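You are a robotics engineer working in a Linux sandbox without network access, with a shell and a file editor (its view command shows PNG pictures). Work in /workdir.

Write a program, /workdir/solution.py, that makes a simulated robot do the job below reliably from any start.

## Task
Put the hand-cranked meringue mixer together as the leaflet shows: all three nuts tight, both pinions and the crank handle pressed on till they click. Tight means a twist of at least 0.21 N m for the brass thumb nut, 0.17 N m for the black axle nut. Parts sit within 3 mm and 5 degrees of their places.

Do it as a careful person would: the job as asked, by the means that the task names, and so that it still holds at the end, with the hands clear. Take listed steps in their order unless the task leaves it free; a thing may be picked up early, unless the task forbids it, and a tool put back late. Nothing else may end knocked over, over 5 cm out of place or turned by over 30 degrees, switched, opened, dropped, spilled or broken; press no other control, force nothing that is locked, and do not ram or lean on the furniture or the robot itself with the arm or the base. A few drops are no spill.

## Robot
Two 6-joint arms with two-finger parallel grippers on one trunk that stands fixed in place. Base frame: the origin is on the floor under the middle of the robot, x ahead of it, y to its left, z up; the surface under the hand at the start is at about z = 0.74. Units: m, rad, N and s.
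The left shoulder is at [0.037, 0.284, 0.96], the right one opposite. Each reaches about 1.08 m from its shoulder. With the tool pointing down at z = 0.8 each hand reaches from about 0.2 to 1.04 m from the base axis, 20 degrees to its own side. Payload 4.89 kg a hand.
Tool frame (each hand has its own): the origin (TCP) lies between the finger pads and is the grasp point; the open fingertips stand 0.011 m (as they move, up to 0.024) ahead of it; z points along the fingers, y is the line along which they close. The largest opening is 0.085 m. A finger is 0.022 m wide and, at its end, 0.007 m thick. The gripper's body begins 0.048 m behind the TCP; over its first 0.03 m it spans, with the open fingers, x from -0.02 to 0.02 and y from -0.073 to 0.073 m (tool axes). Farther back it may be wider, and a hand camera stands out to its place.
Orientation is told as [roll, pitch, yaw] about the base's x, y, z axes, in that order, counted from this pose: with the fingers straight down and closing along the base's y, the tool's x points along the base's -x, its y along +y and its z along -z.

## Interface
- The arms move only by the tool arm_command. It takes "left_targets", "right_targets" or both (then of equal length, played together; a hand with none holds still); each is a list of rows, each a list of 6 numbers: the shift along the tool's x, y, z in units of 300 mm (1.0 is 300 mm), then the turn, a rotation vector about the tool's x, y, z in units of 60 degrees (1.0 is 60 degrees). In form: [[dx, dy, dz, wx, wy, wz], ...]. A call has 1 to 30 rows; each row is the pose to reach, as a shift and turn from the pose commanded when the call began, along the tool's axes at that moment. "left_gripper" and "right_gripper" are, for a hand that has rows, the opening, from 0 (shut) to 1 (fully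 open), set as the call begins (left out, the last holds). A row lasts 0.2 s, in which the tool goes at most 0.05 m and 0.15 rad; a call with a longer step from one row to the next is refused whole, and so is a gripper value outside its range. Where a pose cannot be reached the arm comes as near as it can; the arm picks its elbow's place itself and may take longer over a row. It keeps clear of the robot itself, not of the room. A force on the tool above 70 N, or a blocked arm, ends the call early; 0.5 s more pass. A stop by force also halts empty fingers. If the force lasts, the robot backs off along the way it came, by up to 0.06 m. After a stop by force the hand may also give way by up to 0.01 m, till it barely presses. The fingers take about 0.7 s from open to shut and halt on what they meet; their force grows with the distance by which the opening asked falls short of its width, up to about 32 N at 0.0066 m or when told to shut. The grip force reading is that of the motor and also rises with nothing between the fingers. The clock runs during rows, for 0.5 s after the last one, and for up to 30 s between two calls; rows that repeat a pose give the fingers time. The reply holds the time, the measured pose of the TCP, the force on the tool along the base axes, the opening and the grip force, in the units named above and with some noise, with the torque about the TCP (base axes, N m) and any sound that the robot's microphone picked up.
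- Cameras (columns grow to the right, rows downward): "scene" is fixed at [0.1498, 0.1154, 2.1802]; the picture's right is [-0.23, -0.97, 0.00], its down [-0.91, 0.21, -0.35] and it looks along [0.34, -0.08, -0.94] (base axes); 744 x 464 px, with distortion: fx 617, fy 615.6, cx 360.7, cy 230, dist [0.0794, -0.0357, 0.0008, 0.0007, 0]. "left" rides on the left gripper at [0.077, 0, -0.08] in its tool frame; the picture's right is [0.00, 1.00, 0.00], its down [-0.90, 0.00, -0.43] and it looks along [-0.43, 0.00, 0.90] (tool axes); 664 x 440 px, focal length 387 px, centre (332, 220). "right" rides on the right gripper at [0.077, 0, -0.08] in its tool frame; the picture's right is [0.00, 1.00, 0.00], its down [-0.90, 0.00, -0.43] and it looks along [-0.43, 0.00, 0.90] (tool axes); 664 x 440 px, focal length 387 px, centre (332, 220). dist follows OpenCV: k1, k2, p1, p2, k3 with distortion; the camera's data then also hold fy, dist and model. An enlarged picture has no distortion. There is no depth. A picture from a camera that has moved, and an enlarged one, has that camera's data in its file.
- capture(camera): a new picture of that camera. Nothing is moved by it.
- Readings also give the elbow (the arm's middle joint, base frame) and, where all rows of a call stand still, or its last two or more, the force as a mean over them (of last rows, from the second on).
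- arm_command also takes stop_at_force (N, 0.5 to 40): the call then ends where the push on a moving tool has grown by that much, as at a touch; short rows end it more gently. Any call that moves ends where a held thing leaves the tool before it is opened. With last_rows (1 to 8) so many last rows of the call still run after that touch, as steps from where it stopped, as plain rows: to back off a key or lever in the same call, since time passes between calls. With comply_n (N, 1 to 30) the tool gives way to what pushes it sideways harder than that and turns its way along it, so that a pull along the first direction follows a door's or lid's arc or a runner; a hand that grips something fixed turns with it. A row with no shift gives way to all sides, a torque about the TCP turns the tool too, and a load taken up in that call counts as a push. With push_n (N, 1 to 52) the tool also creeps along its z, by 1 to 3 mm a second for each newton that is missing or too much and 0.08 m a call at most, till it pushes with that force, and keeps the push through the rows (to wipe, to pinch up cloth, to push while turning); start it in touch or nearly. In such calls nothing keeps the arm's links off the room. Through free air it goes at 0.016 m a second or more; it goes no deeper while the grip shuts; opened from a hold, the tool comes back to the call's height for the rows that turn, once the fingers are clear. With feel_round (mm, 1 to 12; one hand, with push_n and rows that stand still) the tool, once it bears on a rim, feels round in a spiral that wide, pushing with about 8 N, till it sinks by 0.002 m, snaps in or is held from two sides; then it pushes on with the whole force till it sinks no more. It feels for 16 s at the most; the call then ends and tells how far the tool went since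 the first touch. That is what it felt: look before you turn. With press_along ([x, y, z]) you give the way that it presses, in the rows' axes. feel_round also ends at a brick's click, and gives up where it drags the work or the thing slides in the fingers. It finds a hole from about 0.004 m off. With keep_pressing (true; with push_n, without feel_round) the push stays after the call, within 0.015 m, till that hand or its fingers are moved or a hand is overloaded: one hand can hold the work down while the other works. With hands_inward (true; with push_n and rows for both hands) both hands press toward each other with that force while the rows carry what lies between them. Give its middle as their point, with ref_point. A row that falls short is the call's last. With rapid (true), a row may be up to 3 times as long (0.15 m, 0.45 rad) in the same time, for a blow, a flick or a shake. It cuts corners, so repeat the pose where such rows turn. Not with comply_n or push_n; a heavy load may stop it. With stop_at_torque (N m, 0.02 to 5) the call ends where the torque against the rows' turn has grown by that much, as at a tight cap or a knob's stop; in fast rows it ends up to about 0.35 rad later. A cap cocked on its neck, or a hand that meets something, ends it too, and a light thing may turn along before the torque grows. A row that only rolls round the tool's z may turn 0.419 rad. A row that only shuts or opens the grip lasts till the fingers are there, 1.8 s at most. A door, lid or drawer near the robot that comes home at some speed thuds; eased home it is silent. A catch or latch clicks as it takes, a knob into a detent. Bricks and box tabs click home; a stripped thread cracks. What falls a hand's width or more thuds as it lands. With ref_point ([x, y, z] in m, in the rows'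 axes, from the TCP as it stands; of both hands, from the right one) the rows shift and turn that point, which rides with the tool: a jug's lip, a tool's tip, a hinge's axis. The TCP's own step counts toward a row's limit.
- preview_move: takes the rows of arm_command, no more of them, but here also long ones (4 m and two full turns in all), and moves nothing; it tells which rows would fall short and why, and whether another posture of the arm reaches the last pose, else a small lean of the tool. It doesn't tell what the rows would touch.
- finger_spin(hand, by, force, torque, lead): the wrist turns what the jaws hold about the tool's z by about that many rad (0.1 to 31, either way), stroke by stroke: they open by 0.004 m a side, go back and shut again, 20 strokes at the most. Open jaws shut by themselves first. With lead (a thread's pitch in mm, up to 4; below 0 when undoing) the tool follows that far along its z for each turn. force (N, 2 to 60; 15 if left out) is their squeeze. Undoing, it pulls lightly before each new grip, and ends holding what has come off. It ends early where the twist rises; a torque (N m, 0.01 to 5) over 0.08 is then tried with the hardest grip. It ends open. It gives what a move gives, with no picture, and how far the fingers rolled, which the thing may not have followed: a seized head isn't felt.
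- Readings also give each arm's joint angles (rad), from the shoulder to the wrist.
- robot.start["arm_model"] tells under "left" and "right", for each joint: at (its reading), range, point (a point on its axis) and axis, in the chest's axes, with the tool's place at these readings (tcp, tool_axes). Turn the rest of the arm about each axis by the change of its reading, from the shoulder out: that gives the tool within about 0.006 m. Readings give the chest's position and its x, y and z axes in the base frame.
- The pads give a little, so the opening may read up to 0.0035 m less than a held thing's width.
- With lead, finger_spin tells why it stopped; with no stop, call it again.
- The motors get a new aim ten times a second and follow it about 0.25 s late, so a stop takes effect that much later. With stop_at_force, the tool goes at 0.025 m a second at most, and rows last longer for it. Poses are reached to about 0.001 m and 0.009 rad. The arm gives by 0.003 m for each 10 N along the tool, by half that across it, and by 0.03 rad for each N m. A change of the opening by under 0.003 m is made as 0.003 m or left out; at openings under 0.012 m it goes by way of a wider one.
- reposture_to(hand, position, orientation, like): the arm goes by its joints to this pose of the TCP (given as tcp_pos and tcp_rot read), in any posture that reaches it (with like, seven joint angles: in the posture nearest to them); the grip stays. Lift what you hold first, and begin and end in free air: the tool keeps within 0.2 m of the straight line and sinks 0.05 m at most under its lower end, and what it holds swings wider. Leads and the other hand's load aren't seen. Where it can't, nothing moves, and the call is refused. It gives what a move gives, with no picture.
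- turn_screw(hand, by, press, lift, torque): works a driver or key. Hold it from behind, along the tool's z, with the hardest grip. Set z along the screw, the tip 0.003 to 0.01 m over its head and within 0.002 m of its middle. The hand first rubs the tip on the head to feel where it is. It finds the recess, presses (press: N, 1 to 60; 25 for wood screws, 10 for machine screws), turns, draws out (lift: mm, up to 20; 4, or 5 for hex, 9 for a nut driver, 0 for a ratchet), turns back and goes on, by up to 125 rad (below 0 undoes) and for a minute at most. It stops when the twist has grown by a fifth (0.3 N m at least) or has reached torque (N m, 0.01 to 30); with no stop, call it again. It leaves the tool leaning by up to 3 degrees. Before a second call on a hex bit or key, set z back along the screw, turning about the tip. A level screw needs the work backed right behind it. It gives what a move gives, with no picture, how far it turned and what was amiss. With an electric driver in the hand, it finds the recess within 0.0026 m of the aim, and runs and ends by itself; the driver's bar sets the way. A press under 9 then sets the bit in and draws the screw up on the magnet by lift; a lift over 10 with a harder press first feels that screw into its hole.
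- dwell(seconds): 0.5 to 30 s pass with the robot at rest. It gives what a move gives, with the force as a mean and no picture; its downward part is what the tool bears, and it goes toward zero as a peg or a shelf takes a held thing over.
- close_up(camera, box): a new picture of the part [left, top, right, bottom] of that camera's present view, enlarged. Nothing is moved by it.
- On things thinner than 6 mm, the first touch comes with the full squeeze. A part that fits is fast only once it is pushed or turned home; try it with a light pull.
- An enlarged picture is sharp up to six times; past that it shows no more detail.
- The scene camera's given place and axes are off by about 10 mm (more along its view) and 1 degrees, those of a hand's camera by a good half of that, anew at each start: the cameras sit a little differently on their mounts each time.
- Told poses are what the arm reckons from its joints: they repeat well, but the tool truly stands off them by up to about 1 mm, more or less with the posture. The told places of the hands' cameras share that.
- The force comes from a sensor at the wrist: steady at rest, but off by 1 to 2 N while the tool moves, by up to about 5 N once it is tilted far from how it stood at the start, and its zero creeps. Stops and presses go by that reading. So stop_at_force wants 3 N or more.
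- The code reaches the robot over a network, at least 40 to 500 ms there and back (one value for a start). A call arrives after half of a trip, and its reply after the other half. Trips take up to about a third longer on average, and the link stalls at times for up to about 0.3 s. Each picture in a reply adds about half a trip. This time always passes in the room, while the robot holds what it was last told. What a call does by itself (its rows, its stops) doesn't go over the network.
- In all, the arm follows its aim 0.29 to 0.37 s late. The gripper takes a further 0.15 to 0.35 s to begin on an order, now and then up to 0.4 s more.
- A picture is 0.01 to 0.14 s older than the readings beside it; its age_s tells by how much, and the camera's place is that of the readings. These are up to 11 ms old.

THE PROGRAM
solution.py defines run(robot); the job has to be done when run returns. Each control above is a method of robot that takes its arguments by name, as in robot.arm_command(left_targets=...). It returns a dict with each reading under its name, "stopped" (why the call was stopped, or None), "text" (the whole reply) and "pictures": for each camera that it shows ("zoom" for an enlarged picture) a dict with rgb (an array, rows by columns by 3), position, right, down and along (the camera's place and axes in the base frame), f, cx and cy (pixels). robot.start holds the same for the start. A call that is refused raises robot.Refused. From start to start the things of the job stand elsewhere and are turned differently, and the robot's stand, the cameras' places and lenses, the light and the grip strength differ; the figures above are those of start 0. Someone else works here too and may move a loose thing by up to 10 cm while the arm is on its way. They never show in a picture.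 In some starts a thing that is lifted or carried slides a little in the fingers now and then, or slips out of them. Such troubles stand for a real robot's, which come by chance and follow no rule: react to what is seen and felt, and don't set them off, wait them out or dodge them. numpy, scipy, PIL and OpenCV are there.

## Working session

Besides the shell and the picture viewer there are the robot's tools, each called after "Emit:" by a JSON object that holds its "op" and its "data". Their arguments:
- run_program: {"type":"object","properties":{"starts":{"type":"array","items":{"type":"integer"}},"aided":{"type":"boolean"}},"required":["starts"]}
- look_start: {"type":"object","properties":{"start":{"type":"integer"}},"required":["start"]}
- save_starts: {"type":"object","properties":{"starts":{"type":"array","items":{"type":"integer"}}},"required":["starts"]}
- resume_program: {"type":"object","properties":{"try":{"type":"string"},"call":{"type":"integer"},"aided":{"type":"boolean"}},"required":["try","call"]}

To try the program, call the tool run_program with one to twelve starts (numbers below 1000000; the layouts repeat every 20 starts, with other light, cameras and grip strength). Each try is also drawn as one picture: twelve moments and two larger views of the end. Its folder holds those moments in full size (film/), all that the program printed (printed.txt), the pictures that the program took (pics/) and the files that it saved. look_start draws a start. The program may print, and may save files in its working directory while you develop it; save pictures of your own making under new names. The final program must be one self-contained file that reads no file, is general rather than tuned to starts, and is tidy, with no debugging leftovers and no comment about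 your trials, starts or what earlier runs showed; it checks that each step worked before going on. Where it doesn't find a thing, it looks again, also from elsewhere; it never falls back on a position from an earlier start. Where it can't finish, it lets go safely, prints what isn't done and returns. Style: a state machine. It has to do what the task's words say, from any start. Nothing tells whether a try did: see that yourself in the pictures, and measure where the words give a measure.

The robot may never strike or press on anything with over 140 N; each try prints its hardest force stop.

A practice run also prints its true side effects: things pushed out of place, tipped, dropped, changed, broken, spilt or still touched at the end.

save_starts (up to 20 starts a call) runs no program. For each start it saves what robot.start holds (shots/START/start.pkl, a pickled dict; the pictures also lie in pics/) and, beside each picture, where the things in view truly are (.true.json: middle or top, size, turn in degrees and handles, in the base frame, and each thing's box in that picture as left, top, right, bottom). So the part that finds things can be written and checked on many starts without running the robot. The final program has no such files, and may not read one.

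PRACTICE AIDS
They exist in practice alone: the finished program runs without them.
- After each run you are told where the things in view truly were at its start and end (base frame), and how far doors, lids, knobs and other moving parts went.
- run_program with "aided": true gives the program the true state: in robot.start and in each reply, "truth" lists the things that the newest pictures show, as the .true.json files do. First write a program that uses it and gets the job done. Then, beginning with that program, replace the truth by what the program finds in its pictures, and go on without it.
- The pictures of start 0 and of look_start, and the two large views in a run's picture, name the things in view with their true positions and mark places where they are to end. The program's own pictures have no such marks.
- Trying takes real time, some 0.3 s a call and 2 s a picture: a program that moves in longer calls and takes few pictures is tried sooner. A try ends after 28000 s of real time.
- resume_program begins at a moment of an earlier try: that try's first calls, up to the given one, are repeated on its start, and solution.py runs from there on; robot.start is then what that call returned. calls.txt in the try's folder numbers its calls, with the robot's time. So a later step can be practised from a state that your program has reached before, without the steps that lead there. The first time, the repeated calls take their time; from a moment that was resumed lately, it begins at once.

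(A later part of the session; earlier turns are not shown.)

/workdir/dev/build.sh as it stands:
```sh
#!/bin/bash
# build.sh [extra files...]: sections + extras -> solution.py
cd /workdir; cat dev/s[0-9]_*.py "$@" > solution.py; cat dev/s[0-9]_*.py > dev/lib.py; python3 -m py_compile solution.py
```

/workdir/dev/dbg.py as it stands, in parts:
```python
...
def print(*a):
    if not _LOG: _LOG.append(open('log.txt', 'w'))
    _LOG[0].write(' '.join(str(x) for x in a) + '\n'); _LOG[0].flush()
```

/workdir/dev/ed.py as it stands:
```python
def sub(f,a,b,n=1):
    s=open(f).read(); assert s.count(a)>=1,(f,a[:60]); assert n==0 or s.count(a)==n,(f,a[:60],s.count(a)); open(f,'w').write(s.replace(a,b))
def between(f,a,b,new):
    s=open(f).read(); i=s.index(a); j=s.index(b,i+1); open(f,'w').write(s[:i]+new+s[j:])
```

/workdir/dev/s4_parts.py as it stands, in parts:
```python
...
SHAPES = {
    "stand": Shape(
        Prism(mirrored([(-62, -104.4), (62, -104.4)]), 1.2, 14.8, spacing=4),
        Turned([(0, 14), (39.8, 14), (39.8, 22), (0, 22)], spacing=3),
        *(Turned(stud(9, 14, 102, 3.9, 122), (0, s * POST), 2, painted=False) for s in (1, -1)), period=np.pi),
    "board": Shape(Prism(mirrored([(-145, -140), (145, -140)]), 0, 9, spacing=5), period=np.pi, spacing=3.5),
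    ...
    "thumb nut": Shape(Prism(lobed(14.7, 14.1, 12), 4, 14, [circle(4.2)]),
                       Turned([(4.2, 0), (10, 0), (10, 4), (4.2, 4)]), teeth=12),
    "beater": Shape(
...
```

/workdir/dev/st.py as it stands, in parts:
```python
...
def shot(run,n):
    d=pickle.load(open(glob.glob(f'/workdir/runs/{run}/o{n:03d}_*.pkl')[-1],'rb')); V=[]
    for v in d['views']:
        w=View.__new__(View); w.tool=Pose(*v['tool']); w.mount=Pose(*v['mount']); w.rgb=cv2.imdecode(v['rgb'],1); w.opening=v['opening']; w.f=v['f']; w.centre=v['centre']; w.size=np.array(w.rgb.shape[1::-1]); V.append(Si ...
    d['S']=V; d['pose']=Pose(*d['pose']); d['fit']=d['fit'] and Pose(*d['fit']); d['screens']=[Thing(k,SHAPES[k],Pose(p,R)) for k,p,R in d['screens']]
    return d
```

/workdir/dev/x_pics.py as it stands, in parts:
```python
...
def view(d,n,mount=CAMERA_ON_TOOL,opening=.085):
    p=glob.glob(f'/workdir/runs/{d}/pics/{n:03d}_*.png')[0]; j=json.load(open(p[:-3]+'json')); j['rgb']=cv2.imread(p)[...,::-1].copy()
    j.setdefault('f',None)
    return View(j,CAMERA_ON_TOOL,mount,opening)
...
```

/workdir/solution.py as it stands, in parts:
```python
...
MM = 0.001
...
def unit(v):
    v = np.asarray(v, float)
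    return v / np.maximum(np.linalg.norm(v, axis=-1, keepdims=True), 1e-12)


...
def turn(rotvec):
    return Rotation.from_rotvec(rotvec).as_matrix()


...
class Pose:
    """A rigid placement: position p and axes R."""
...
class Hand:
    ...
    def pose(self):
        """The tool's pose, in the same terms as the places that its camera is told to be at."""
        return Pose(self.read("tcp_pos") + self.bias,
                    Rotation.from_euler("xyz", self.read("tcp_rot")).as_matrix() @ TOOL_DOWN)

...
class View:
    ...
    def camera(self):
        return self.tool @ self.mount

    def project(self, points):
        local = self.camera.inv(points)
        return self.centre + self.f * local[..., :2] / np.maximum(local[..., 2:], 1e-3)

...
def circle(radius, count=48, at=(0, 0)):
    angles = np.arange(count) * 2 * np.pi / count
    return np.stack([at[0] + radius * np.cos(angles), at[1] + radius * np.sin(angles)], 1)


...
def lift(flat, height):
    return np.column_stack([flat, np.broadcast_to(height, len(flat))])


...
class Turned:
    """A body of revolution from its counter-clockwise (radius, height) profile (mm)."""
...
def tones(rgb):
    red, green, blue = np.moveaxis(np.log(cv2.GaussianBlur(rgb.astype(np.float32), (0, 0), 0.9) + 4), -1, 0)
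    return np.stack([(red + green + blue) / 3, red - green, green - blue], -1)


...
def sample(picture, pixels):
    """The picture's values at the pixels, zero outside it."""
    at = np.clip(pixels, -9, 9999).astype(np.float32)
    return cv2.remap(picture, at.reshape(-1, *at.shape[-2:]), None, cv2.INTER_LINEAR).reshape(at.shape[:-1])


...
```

View /workdir/v/a.png

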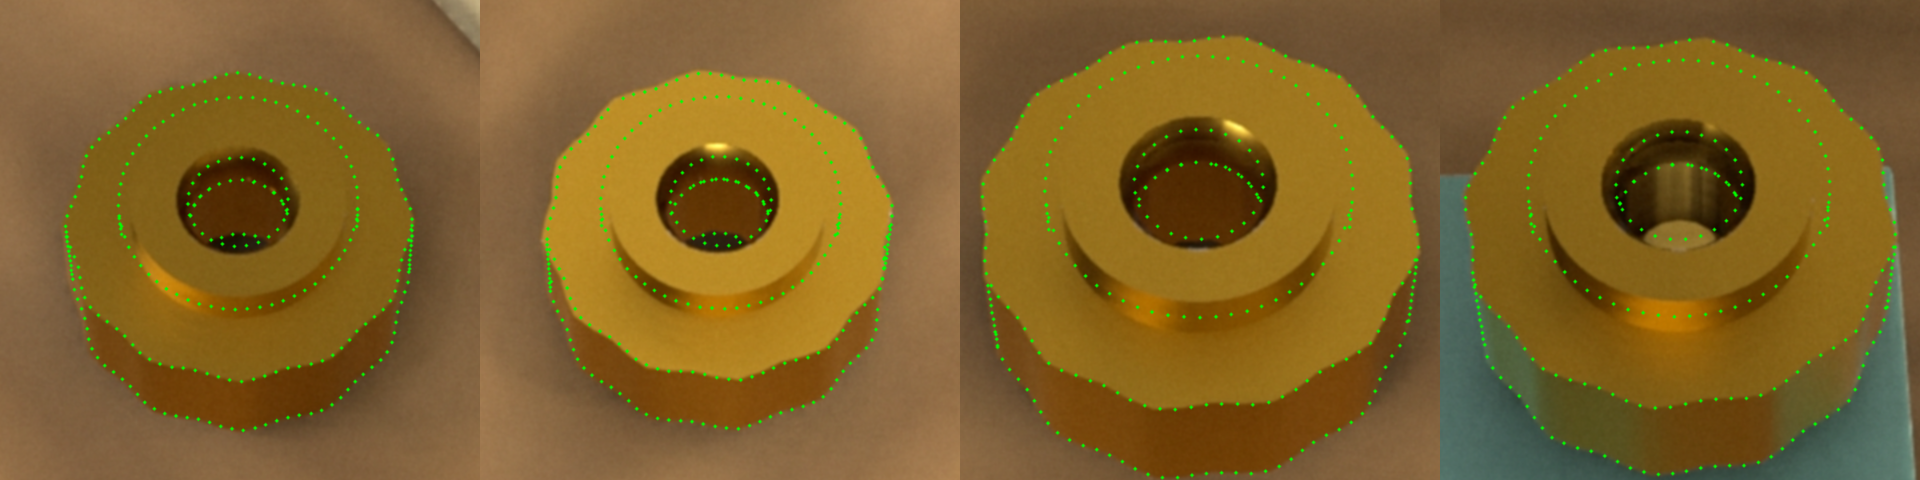

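```bash
cd /workdir/dev && python3 - <<'EOF'
from ed import *
sub('s4_parts.py','Turned([(4.2, 0), (10, 0), (10, 4), (4.2, 4)]), teeth=12)','Turned([(5, 0), (9, 0), (9, 4), (4.2, 4), (4.2, 1.5)]), teeth=12)')
EOF
./build.sh; cp ../final/solution_027.py ../solution.py; cat > a.py <<'EOF'
from st import *
sh=SHAPES['thumb nut']
def contrast(pose,s):
    eye=pose.inv(s.view.camera.p); ang=np.degrees(np.arccos(-unit(eye)[2]))
    arc=circle(MM,36); arc=arc[arc@unit(eye[:2])>.5*MM]
    flank,face=sample(s.tones[0],s.view.project(pose([lift(arc*9,2*MM),lift(arc*7,0)])))
    return ang,np.abs(flank-face).mean()
rows={}
for f in sorted(glob.glob('/workdir/runs/0[12][3459]_*/o*_thumbnut.pkl')):
    run,n=f.split('/')[-2],int(f.split('/')[-1][1:4]); tag=f.split('_')[-2]
    if run[:3] in('013','025'): continue
    d=shot(run,n)
    if d['fit'] is None: continue
    inv=run.startswith('029') and 11<=n<=19
    fl=d['fit']@Pose(Z*.018,turn(X*np.pi))
    for s in d['S']:
        for name,p in (('flipped',fl),('as fitted',d['fit'])):
            a,c=contrast(p,s)
            if a<80: rows.setdefault((tag,name,inv),[]).append((round(c,3),round(a),run,n))
for k,v in rows.items():
    c=np.array([x[0] for x in v]); print(k,len(v),np.percentile(c,[0,50,90,99,100]).round(3),sorted(v)[::-1][:7])
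EOF
python3 a.py
```

```text
('find', 'flipped', False) 171 [0.004 0.016 0.041 0.768 0.895] [(np.float32(0.895), 28, '015_start60', 40), (np.float32(0.779), 28, '015_start60', 54), (np.float32(0.764), 44, '014_start41', 22), (np.float32(0.659), 44, '023_start61', 23), (np.float32(0.543), 64, '015_start60', 47), (np.float32(0.454), 52, '023_start67', 36), (np.float32(0.451), 28, '015_start60', 40)]
('ref', 'flipped', False) 225 [0.009 0.027 0.043 0.582 0.973] [(np.float32(0.973), 47, '015_start60', 49), (np.float32(0.847), 47, '015_start60', 53), (np.float32(0.589), 30, '015_start60', 42), (np.float32(0.56), 28, '015_start60', 57), (np.float32(0.131), 30, '015_start60', 46), (np.float32(0.12), 30, '024_start79', 25), (np.float32(0.087), 30, '023_start68', 53)]
('hand', 'flipped', False) 196 [0.013 0.108 0.279 1.101 1.25 ] [(np.float32(1.25), 57, '015_start60', 50), (np.float32(1.242), 57, '015_start60', 51), (np.float32(1.094), 42, '015_start60', 43), (np.float32(0.929), 42, '015_start60', 44), (np.float32(0.527), 47, '024_start72', 31), (np.float32(0.436), 44, '015_start60', 32), (np.float32(0.435), 44, '014_start62', 30)]
('find', 'as fitted', False) 2 [0.058 0.104 0.14  0.148 0.149] [(np.float32(0.149), 31, '023_start68', 39), (np.float32(0.058), 28, '023_start68', 39)]
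('find', 'flipped', True) 2 [0.491 0.608 0.702 0.723 0.725] [(np.float32(0.725), 28, '029_start77', 11), (np.float32(0.491), 28, '029_start77', 11)]
('ref', 'flipped', True) 3 [0.231 0.714 0.74  0.746 0.747] [(np.float32(0.747), 33, '029_start77', 13), (np.float32(0.714), 32, '029_start77', 17), (np.float32(0.231), 30, '029_start77', 19)]
('hand', 'flipped', True) 2 [0.995 1.045 1.086 1.095 1.096] [(np.float32(1.096), 43, '029_start77', 15), (np.float32(0.995), 43, '029_start77', 14)]
```

```bash
cd /workdir; md5sum solution.py final/*; wc -l dev/s[0-9]_*.py; ls dev
```

```text
70321f2b04f11368dfebf4b255a1e7f6  solution.py
70321f2b04f11368dfebf4b255a1e7f6  final/solution_027.py
   114 dev/s0_head.py
   180 dev/s1_arm.py
    94 dev/s2_cam.py
   168 dev/s3_shape.py
    53 dev/s4_parts.py
   153 dev/s5_fit.py
   322 dev/s6_find.py
   581 dev/s7_plan.py
   565 dev/s8_job.py
  2230 total
a.py
b.py
base.py
build.sh
c.py
col.py
dbg.py
ed.py
geo.py
lib.py
mont.py
old1
old10
old2
old3
old4
old5
old6
old7
old8
old9
ov.py
s0_head.py
s1_arm.py
s2_cam.py
s3_shape.py
s4_parts.py
s5_fit.py
s6_find.py
s7_plan.py
s8_job.py
st.py
t_b.py
t_cal.py
t_col.py
t_lib.py
t_m1.py
t_m2.py
t_m3.py
t_old.py
t_res19.py
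t_w.py
t_x.py
t_y.py
trace.py
x_cal.py
x_cal2.py
x_cal3.py
x_chain.py
x_col.py
x_end.py
x_find.py
x_geo.py
x_hand.py
x_id.py
x_low.py
x_mc.py
x_nuts.py
x_pics.py
x_plan.py
x_stock.py
x_tilt.py
```

```bash
cd /workdir; cat dev/s6_find.py
```

```text
# ---------------------------------------------------------------- finding things by their colour

ANY = (-9, 9)
# Log colours against the table's wood: brightness, red over green, green over blue, and redness beyond wood's.
COLOURS = {
    "teal": (ANY, (-9, -0.42), (-0.58, 9), ANY),
    "blue": (ANY, (-9, -0.35), (-9, -0.58), ANY),
    "red": (ANY, (0.36, 9), (-9, 0.15), ANY),
    "brass": (ANY, (-0.2, 0.2), (0.33, 9), ANY),
    "copper": (ANY, (0.07, 9), (-0.06, 9), ANY),
    "brown": ((-9, 0.1), (-0.05, 0.3), (-9, 0.15), (0.06, 9)),
    "black": ((-9, -0.3), (-0.38, -0.09), (-0.55, -0.12), ANY),
    "pale": ((-0.25, 9), (-0.36, -0.17), (-0.5, -0.24), ANY),
    "steel": (ANY, (-0.38, -0.1), (-0.55, -0.22), ANY),
    "wood": ((-0.6, 0.4), (-0.06, 0.06), (-0.1, 0.1), ANY),
    "pine": ((0.05, 9), (-0.23, -0.1), (-0.24, -0.07), ANY),
}
COLOUR_OF = {"stand": "teal", "bridge": "teal", "bowl": "copper", "ring": "black", "gear": "red", "beater": "pale",
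             "handle": "brown", "thumb nut": "brass", "pinion": "blue", "cap nut": "black", "spacer": "pale",
             "washer": "pale"}
CELL = 3 * MM
BOARD = 9 * MM


def tones(rgb):
    red, green, blue = np.moveaxis(np.log(cv2.GaussianBlur(rgb.astype(np.float32), (0, 0), 0.9) + 4), -1, 0)
    return np.stack([(red + green + blue) / 3, red - green, green - blue], -1)


def table_tone(views):
    """The commonest colour in pictures of the work place, which is the table's."""
    seen = np.concatenate([tones(view.rgb)[::4, ::4].reshape(-1, 3) for view in views])
    counts, us, vs = np.histogram2d(seen[:, 1], seen[:, 2], [np.arange(0.18, 0.7, 0.02), np.arange(0.2, 0.9, 0.02)])
    i, j = np.unravel_index(cv2.GaussianBlur(counts, (0, 0), 1).argmax(), counts.shape)
    return np.median(seen[(np.abs(seen[:, 1] - us[i]) < 0.07) & (np.abs(seen[:, 2] - vs[j]) < 0.09)], 0)


def sample(picture, pixels):
    """The picture's values at the pixels, zero outside it."""
    at = np.clip(pixels, -9, 9999).astype(np.float32)
    return cv2.remap(picture, at.reshape(-1, *at.shape[-2:]), None, cv2.INTER_LINEAR).reshape(at.shape[:-1])


class Sight:
    """A view sorted into colours; open marks where it shows the table top with none of the covers before it."""

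    def __init__(self, view, table, covers=()):
        self.view, self.masks = view, {}
        light, u, v = np.moveaxis(tones(view.rgb) - np.float32(table), -1, 0)
        self.tones = light, u, v, u - 0.7 * v
        grid = np.stack(np.meshgrid(*(np.arange(2, n, 4) for n in view.size)), -1)
        hidden = behind_fingers(view, view.camera.p + view.rays(grid).reshape(-1, 3)).reshape(grid.shape[:2])
        hidden = cv2.dilate(cv2.resize(hidden.astype(np.uint8), view.size.tolist()), np.ones((9, 9), np.uint8))
        self.free = 1 - hidden.astype(np.float32)
        self.open = np.zeros_like(self.free)
        top = cv2.erode(np.uint8(self.mask("wood") + self.mask("pine") > 0.5), np.ones((9, 9), np.uint8))
        if top.any():
            cv2.fillConvexPoly(self.open, cv2.convexHull(cv2.findNonZero(top)), 1)
        self.open *= self.free
        for cover in covers:
            ahead = cover.points[view.depth(cover.points) > 0.03]
            if len(ahead) > 2:
                cv2.fillConvexPoly(self.open, cv2.convexHull(view.project(ahead).astype(np.int32)), 0)

    def mask(self, colour):
        if colour not in self.masks:
            within = [np.clip(np.minimum(tone - low, high - tone) / 0.04 + 0.5, 0, 1)
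                      for tone, (low, high) in zip(self.tones, COLOURS[colour])]
            self.masks[colour] = np.prod(within, 0) * self.free
        return self.masks[colour]


@dataclass(eq=False)
class Thing:
    """Something in the work place; margin is how far it may be from where it is thought to be."""
    kind: str
    shape: Shape
    pose: Pose
    margin: float = 0.0

    @property
    def points(self):
        return self.pose(self.shape.skin)

    @property
    def heart(self):
        return self.pose(self.shape.heart)


def find_leaflet(points, table):
    """The leaflet as a tent: the slanted plane through most of the features above the table."""
    points = points[(points[:, 2] > table + 0.025) & (points[:, 2] < table + 0.4)]
    picks = points[np.random.default_rng(0).integers(len(points), size=(300, 3))]
    normals = unit(np.cross(picks[:, 1] - picks[:, 0], picks[:, 2] - picks[:, 0]))
    near = np.abs(normals @ points.T - np.sum(normals * picks[:, 0], 1)[:, None]) < 4 * MM
    sheet = points[near[np.argmax(near.sum(1) * (np.abs(np.abs(normals[:, 2]) - 0.5) < 0.4))]]
    normal = np.linalg.svd(sheet - sheet.mean(0), full_matrices=False)[2][2]
    back = level(heading(-normal * np.sign(normal[2])))
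    across, run = np.cross(back, Z), abs(normal[2]) / norm(normal[:2])
    left, right = np.percentile(sheet @ across, [0.3, 99.7]) + (-0.025, 0.025)
    height = np.percentile(sheet[:, 2], 99.9) + 0.03 - table
    foot = np.mean(sheet @ back - (sheet[:, 2] - table) * run)
    tent = np.array([(0, 0), (height * run + 0.03, 0), (height * run, height)]) / MM
    return Thing("leaflet", Shape(Prism(tent, 0, (right - left) / MM, spacing=8), spacing=8),
                 Pose(back * foot + across * left + Z * table, np.column_stack([back, Z, across])))


def level_grid(low, high, height, cell=CELL):
    plane = np.moveaxis(np.mgrid[low[0]:high[0]:cell, low[1]:high[1]:cell], 0, -1)
    return np.dstack([plane, np.full(plane.shape[:2], height)])


def plan_view(sights, colour, grid):
    """How much each point of a level grid looks like the colour, over all the views that see it."""
    total, weight = np.zeros(grid.shape[:2], np.float32), np.full(grid.shape[:2], 1.0, np.float32)
    for sight in sights:
        pixels, depth = sight.view.project(grid), np.maximum(sight.view.depth(grid), 0.1)
        trust = sample(sight.open, pixels) / depth ** 3
        total += sample(sight.mask(colour), pixels) * trust
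        weight += trust
    return total / weight


def resting_turns(kind):
    """The ways a thing may rest, as lists of rotations that put its colour at one height."""
    shape = SHAPES[kind]
    spins = np.arange(0, shape.period, 0.1) if kind in ("stand", "bridge") else [0]
    ways = [[turn(Z * spin) for spin in spins]]
    if kind in ("handle", "beater"):
        ways.append([turn(Z * spin) @ turn(Y * np.pi / 2) for spin in np.arange(16) * np.pi / 8])
    return ways


def footprint(points):
    """A filter that rewards colour under the points and faults it just around them."""
    half = int(np.abs(points[:, :2]).max() / CELL) + 6
    inside = np.zeros((2 * half + 1,) * 2, np.uint8)
    inside[tuple(np.round(points[:, :2] * 0.96 / CELL + half).astype(int).T)] = 1
    inside = cv2.morphologyEx(inside, cv2.MORPH_CLOSE, np.ones((3, 3), np.uint8))
    near, far = (cv2.dilate(inside, cv2.getStructuringElement(cv2.MORPH_ELLIPSE, (n, n))) for n in (3, 9))
    return np.float32(inside / inside.sum() - (far - near) / (far - near).sum())


def spot(kind, sights, ground, low, high):
    """Rough poses of whatever looks like this kind between two corners, best first, with their scores."""
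    shape, found = SHAPES[kind], []
    grid = level_grid(low, high, ground)
    bare = sum(plan_view(sights, colour, grid) for colour in ("wood", "pine", "teal", "copper"))
    on_table = np.clip(cv2.blur(bare, (max(21, int(3.5 * shape.paint_reach / CELL)),) * 2) * 4 - 1, 0, 1)
    for turns in resting_turns(kind):
        height = ground - ((shape.corners - shape.heart) @ turns[0][2]).min()
        grid = level_grid(low, high, height)
        picture = plan_view(sights, COLOUR_OF[kind], grid)
        scores = np.array([cv2.filter2D(picture, -1, footprint((shape.paint - shape.heart) @ R.T),
                                        borderType=cv2.BORDER_CONSTANT) for R in turns])
        best = scores.max(0) * on_table
        for i, j in np.argwhere((best > 0.12) & (best >= cv2.dilate(best, np.ones((7, 7), np.uint8)))):
            R = turns[scores[:, i, j].argmax()]
            found.append((float(best[i, j]), Pose(grid[i, j] - R @ shape.heart, R)))
    kept = []
    for score, pose in sorted(found, key=lambda f: -f[0]):
        if all(norm((pose(shape.heart) - other(shape.heart))[:2]) > shape.paint_reach for _, other in kept):
            kept.append((score, pose))
    return kept


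def directions(count):
    """Evenly spread directions, from straight up to straight down."""
    up = np.linspace(1, -1, count)
    return np.array([level(2.39996 * k) * np.sqrt(1 - z * z) + Z * z for k, z in enumerate(up)])


def trial_poses(kind, guess, sights):
    """The few poses near a guess whose silhouettes match the part's colour best, and the best untilted one."""
    shape, heart = SHAPES[kind], guess(SHAPES[kind].heart)
    if shape.paint_reach < 0.04:
        turns = [swing(Z, axis) for axis in directions(120)]
    else:
        turns = [guess.R] + [turn(level(k * np.pi / 4) * tilt) @ guess.R for k in range(8) for tilt in (0.12, 0.24)]
    cell, half, slack = max(1.2 * MM, shape.paint_reach / 24), 30, 9
    shifts = np.mgrid[-6:7, -6:7, -6:7].reshape(3, -1).T * cell
    scores = np.zeros((len(turns), len(shifts)))
    for sight in sights:
        view = sight.view
        centre, zoom = view.project(heart), cell * view.f / max(view.depth(heart), 0.05)
        grid = np.moveaxis(np.mgrid[-half - slack:half + slack + 1, -half - slack:half + slack + 1], 0, -1)[..., ::-1]
        gain = cv2.blur(sight.mask(COLOUR_OF[kind]) - 0.4 * sight.free, (int(zoom) | 1,) * 2)
        patch = sample(gain, centre + grid * zoom)
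        lookup = (view.project(heart + shifts)[None] - centre) / zoom + slack
        for k, R in enumerate(turns):
            cells = np.round((view.project(heart + (shape.paint - shape.heart) @ R.T) - centre) / zoom).astype(int)
            figure = np.zeros((2 * half + 1,) * 2, np.float32)
            figure[tuple(np.clip(cells + half, 0, 2 * half).T[::-1])] = 1
            figure = cv2.blur(cv2.morphologyEx(figure, cv2.MORPH_CLOSE, np.ones((3, 3))), (3, 3)) ** 2
            scores[k] += sample(cv2.matchTemplate(patch, figure, cv2.TM_CCORR), lookup)[0]
    distinct = []
    for k in np.argsort(-scores.max(1)):
        if all(angle_between(turns[k][:, 2], turns[j][:, 2]) > (0.5 if len(turns) > 20 else 0.1) for j in distinct):
            distinct.append(k)
    return [Pose(heart + shifts[scores[k].argmax()] - turns[k] @ shape.heart, turns[k]) for k in {0, *distinct[:5]}]


def turned_to_pin(pose, sights, evidence, trust=0.0):
    """The gear's pose, turned till the crank pin's top is on a spot of bare steel; trust favours the present turn."""
    angles = np.arange(-210, 210) * np.pi / 210
    rings = [lift(circle(radius * MM, 10, (CRANK * MM, 0)), SHAPES["gear"].height) for radius in (2, 5.5)]
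    tops, halos = (np.array([pose.spun(angle)(ring) for angle in angles]) for ring in rings)
    seen = np.array([e.visible(tops.mean(1) + pose.axis * MM) for e in evidence])
    if trust and not seen[:, angles == 0].any():
        return pose
    top, halo = (np.array([sample(s.mask("steel"), s.view.project(points)).mean(1) for s in sights])
                 for points in (tops, halos))
    spots = ndimage.gaussian_filter1d(np.sum(seen * (top - halo), 0) / seen.sum(0).clip(1), 3, mode="wrap")
    return pose.spun(angles[np.argmax(spots + trust * np.exp(-(angles / 0.25) ** 2))])


def best_spin(shape, pose, evidence, spans=(2, 1.2, 0.7), spring=None):
    """The best fit over the phases of a shape's teeth or lobes; where its turn matters, the nearest good one."""
    spins = np.arange(-1, 2) * 2 * np.pi / (3 * shape.teeth) if shape.teeth else [0]
    fits = [fit_shape(shape, start, evidence, spans, None if spring is None else (start, spring))
            for start in map(pose.spun, spins)]
    return max(fits, key=lambda f: f.support - 1.5 * bool(shape.period) * angle_between(f.pose.R[:, 0], pose.R[:, 0]))


def with_colour(fit, kind, sights, evidence):
    """The fit, with the share of the part's visible paint that has the right colour."""
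    paint = SHAPES[kind].paint
    points = fit.pose(paint[np.random.default_rng(0).integers(len(paint), size=500)])
    shares = np.concatenate([sample(sight.mask(COLOUR_OF[kind]), sight.view.project(points)[None])[0][seen]
                             for sight, seen in zip(sights, (e.visible(points) for e in evidence))])
    fit.colour = float(shares.mean()) if len(shares) else 0.0
    return fit


def refit(kind, pose, sight, screens, spring):
    """The pose of a thing that should be close to the given one, from a single view; the gear may have gone round."""
    evidence = [Evidence(sight.view, None, screens)]
    fit = best_spin(SHAPES[kind], pose, evidence, (3, 2, 1.2, 0.7), spring)
    if kind == "gear":
        fit = best_spin(SHAPES[kind], turned_to_pin(fit.pose, [sight], evidence, 0.55), evidence, spring=spring)
    return with_colour(fit, kind, [sight], evidence)


def fit_in_hand(kind, pose, sight):
    """The pose of a part between the pads, where it may have slid or swivelled."""
    shape, tool, evidence = SHAPES[kind], sight.view.tool, [Evidence(sight.view)]
    pads, closing = tool(Z * pad_middle(sight.view.opening)), tool.R[:, 1]

    def fitted(start, spans=(3, 2, 1.2, 0.7)):
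        axes = np.column_stack([unit(np.cross(closing, start.axis)), closing, start.axis])
        spin = 0.03 if kind == "bridge" else 0.2
        spring = stiffness((0.003, 0.0015, 0.003), (0.04, 0.12, spin), axes, pads - start.p)
        return with_colour(best_spin(shape, start, evidence, spans, spring), kind, [sight], evidence)

    best = max(fitted(pose), fitted(pose, (1.2, 0.7)), key=lambda fit: fit.support)
    if best.support < 0.7:
        turns = [turn(closing * swivel) for swivel in (0, -0.15, 0.15, -0.4, 0.4)]
        starts = [pose.turned_about(pads, R).shifted(-Z * drop) for R in turns for drop in (0, 0.003, 0.007)]
        slid = max(map(fitted, starts), key=lambda fit: fit.support - 0.3 * angle_between(fit.pose.axis, pose.axis))
        best = slid if slid.support > best.support + 0.1 + 0.3 * angle_between(slid.pose.axis, pose.axis) else best
    if kind.endswith("nut"):
        body = shape.solids[0]
        flipped = fitted(best.pose @ Pose(Z * (body.low + body.high), turn(X * np.pi)))
        best = flipped if flipped.support > best.support + 0.08 else best
    return best


def bore_merit(pose, sights):
    """For the blind nut: whether a dark bore shows where this pose has its underside face a camera."""
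    merit = 0.0
    for sight in sights:
        if unit(pose.p - sight.view.camera.p) @ pose.axis > 0.5:
            rings = np.array([pose(lift(circle(radius * MM, 12), 0)) for radius in (2, 7.5)])
            bore, face = np.median(sample(sight.tones[0], sight.view.project(rings)), 1)
            merit += 6 * np.clip(face - bore - 0.2, -0.2, 0.3)
    return merit


def identify(kind, guess, sights, screens=(), polish=2):
    """The pose of a part near a rough guess, however it lies."""
    shape = SHAPES[kind]
    coloured = [Evidence(s.view, s.mask(COLOUR_OF[kind]), screens) for s in sights]
    plain = [Evidence(s.view, None, screens) for s in sights]

    def refined(pose):
        pose = fit_shape(shape, pose, coloured, (6, 4, 3) if shape.paint_reach > 0.04 else (3, 2)).pose
        return best_spin(shape, turned_to_pin(pose, sights, plain) if kind == "gear" else pose, plain)

    def merit(fit):
        return fit.merit + (bore_merit(fit.pose, sights) if kind == "cap nut" else 0)

    best = max(map(refined, [guess] + trial_poses(kind, guess, sights)), key=merit)
    for _ in range(polish):
        if 0.5 < best.support < 0.85:
            tilts = [turn(level(k * np.pi / 3) * 0.25) for k in range(6)]
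            starts = [best.pose.turned_about(best.pose(shape.heart), tilt) for tilt in tilts]
            best = max([best, *map(refined, starts)], key=merit)
    if kind.endswith("nut"):
        body = shape.solids[0]
        flipped = best_spin(shape, best.pose @ Pose(Z * (body.low + body.high), turn(X * np.pi)), plain)
        best = max(best, flipped, key=merit)
    return with_colour(best, kind, sights, plain)


def recognise(kind, guess, sights, screens=(), polish=2):
    """The fit of this kind near the guess, or None where the other of spacer and washer fits better."""
    fit = identify(kind, guess, sights, screens, polish)
    rival = {"spacer": "washer", "washer": "spacer"}.get(kind)
    if fit.likely and rival:
        start = Pose(fit.pose(SHAPES[kind].heart) - SHAPES[rival].heart)
        if identify(rival, start, sights, screens, 0).merit > fit.merit:
            return None
    return fit


def best_sights(sights, points, count):
    """The views that show most of the points, and from nearest."""
    def worth(sight):
        return np.sum(sample(sight.open, sight.view.project(points)[None]) / sight.view.depth(points).clip(0.1) ** 2)
    return sorted(sights, key=worth, reverse=True)[:count]
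```

```bash
cd /workdir; cat dev/a.py; echo ------; cat dev/t_x.py; echo -----; cat dev/s4_parts.py; ls runs | tail -30; nproc
```

```text
from st import *
sh=SHAPES['thumb nut']
def contrast(pose,s):
    eye=pose.inv(s.view.camera.p); ang=np.degrees(np.arccos(-unit(eye)[2]))
    arc=circle(MM,36); arc=arc[arc@unit(eye[:2])>.5*MM]
    flank,face=sample(s.tones[0],s.view.project(pose([lift(arc*9,2*MM),lift(arc*7,0)])))
    return ang,np.abs(flank-face).mean()
rows={}
for f in sorted(glob.glob('/workdir/runs/0[12][3459]_*/o*_thumbnut.pkl')):
    run,n=f.split('/')[-2],int(f.split('/')[-1][1:4]); tag=f.split('_')[-2]
    if run[:3] in('013','025'): continue
    d=shot(run,n)
    if d['fit'] is None: continue
    inv=run.startswith('029') and 11<=n<=19
    fl=d['fit']@Pose(Z*.018,turn(X*np.pi))
    for s in d['S']:
        for name,p in (('flipped',fl),('as fitted',d['fit'])):
            a,c=contrast(p,s)
            if a<80: rows.setdefault((tag,name,inv),[]).append((round(c,3),round(a),run,n))
for k,v in rows.items():
    c=np.array([x[0] for x in v]); print(k,len(v),np.percentile(c,[0,50,90,99,100]).round(3),sorted(v)[::-1][:7])
------

def run(robot):
    global grasps
    RUN,N,S='024_start77',123,17
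    robot.start['pictures']={n:robot.capture(camera=n)['pictures'][n] for n in ('left','right')}
    if 'arm_model' not in robot.start: robot.start['arm_model']=pickle.load(open(f'/workdir/shots/{S}/start.pkl','rb'))['arm_model']
    J=Job(robot); _restore(J,pickle.load(open(f'/workdir/runs/{RUN}/state{N:04d}.pkl','rb'))); J.lost=False
    all_grasps=grasps
    try:
        grasps=lambda thing:[g for g in all_grasps(thing) if 1.0<g.style[0]<1.3]
        for k,xy in enumerate(((.42,-.33),(.44,-.17))):
            try:
                J.part=None; assert J.find() is State.PICK; J.pick(); h=J.hand
                ob=J.obstacles(); found=[]
                for R in tool_turns(-1.0):
                    for z in np.arange(.03,.09,.005):
                        t=Pose([*xy,J.bench.table+z],R)
                        if ob.gaps(t,.045,None,h.load).min()>.004: found.append((z+.01*yaw_cost(R),t)); break
                for _,t in sorted(found,key=lambda f:f[0]):
                    try: J.travel(t); break
                    except Trouble as e: print(e)
                print('release',_f(h.pose.p),h.carried.pose.axis)
                h.grip(.05); h.load=None; h.shift(Z*.05)
            except Exception: print(traceback.format_exc()[-500:])
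        grasps=all_grasps; J.attempts=0
        advance=Job.advance
        Job.advance=lambda self: advance(self) if self.done<4 else State.PARK
        J.run()
        builtins.print(f'done {J.done}', _TROUBLES, [h.load for h in J.hands])
    except Exception: builtins.print(traceback.format_exc()[-900:])
-----

# ---------------------------------------------------------------- the mixer's parts (mm)

POST, SOCKET, AXLE, CRANK = 86.0, 24.0, 45.9, 31.0
CUPS = np.array([(95, 5, 9), (95, 90, 9)]) * MM


def mirrored(half):
    return half + [(x, -y) for x, y in reversed(half)]


def pin(radius, low, high):
    return [(0, low), (radius, low), (radius, high - 1), (radius - 1, high), (0, high)]


def stud(radius, low, shoulder, thread, high):
    return [(0, low), (radius, low), (radius, shoulder)] + pin(thread, shoulder, high)[1:]


SHAPES = {
    "stand": Shape(
        Prism(mirrored([(-62, -104.4), (62, -104.4)]), 1.2, 14.8, spacing=4),
        Turned([(0, 14), (39.8, 14), (39.8, 22), (0, 22)], spacing=3),
        *(Turned(stud(9, 14, 102, 3.9, 122), (0, s * POST), 2, painted=False) for s in (1, -1)), period=np.pi),
    "board": Shape(Prism(mirrored([(-145, -140), (145, -140)]), 0, 9, spacing=5), period=np.pi, spacing=3.5),
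    "cup": Shape(Turned([(17.5, 0), (22, 0), (22, 34), (17.5, 34)], spacing=2)),
    "ring": Shape(Turned([(42.7, 0), (51, 0), (51, 16), (43.9, 16), (41.5, 12), (41.5, 2)], spacing=3)),
    "bowl": Shape(Turned([(0, 0), (38, 0), (41, 6), (41, 14), (46.2, 20), (55, 32), (59.9, 46), (60.6, 62), (61, 76),
                          (59.4, 76), (59, 62), (58.3, 46), (53.4, 32), (44.6, 21), (39.5, 15), (39.5, 5), (0, 5)],
                         spacing=3),
                  Turned([(0, 3), (38.8, 3), (38.8, 6.1), (0, 6.1)], spacing=2.5, painted=False)),
    "bridge": Shape(
        Prism(mirrored([(-28, -51), (-15, -51), (-15, -102), (15, -102), (15, -51), (28, -51), (28, -15), (60, -15)]),
              0, 8, [circle(r, 48, (0, s * y)) for r, y in ((4.5, POST), (19.3, SOCKET)) for s in (1, -1)], 2.5),
        Turned(stud(5, 8, 44, 3, 56), (AXLE, 0), painted=False), period=2 * np.pi),
    "thumb nut": Shape(Prism(lobed(14.7, 14.1, 12), 4, 14, [circle(4.2)]),
                       Turned([(5, 0), (9, 0), (9, 4), (4.2, 4), (4.2, 1.5)]), teeth=12),
    "beater": Shape(
        Turned([(0, 66.5), (15, 66.5), (18.8, 72), (18.8, 78), (22, 78), (22, 87.5), (0, 87.5)], spacing=1.5),
        Turned([(0, 87.8), (3.95, 87.8), (3.95, 97.6), (3.6, 98.2), (0, 98.2)], painted=False),
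        envelopes=[Turned([(0, 0), (8, 0), (14, 6), (15, 16), (4, 52), (3, 66.5), (0, 66.5)])]),
    "pinion": Shape(Prism(toothed(13.35, 9.95, 15, 1.5, 2.5), 0, 13, [circle(4.3)], 0.9), teeth=15),
    "spacer": Shape(Turned([(6.5, 0), (10.5, 0), (10.5, 13), (6.5, 13), (5.4, 11.4), (5.4, 1.6)])),
    "gear": Shape(Prism(toothed(41.25, 37.95, 50, 1.4, 2.6), 0, 8, [circle(5.4)], 2.3),
                  Turned([(5.4, 8), (12, 8), (12, 22), (5.4, 22)]),
                  Turned(pin(3.7, 8, 28), (CRANK, 0), painted=False), period=2 * np.pi, teeth=50),
    "washer": Shape(Turned([(3.4, 0), (11, 0), (11, 3), (3.4, 3)])),
    "cap nut": Shape(Prism(lobed(13.1, 11.85, 8), 0, 11, [circle(4)]),
                     Turned([(0, 11), (11.1, 11), (11.1, 13.5), (10.3, 15), (9, 15.8), (7, 16), (0, 16)]), teeth=8),
    "handle": Shape(Turned([(5.3, 0), (7.75, 0), (7.75, 31.5), (11.2, 40), (11.3, 50), (10.6, 53), (8.7, 55),
                            (4, 56), (0, 56), (0, 20), (4, 20), (4, 2)])),
}

023_start61
023_start64
023_start65
023_start66
023_start67
023_start68
024_start71
024_start72
024_start73
024_start74
024_start75
024_start77
024_start79
025_start76
026_start76
027_start78
027_start80
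027_start81
027_start83
027_start84
027_start85
027_start86
028_start109
028_start87
028_start88
028_start90
028_start91
028_start92
028_start94
029_start77
2
```

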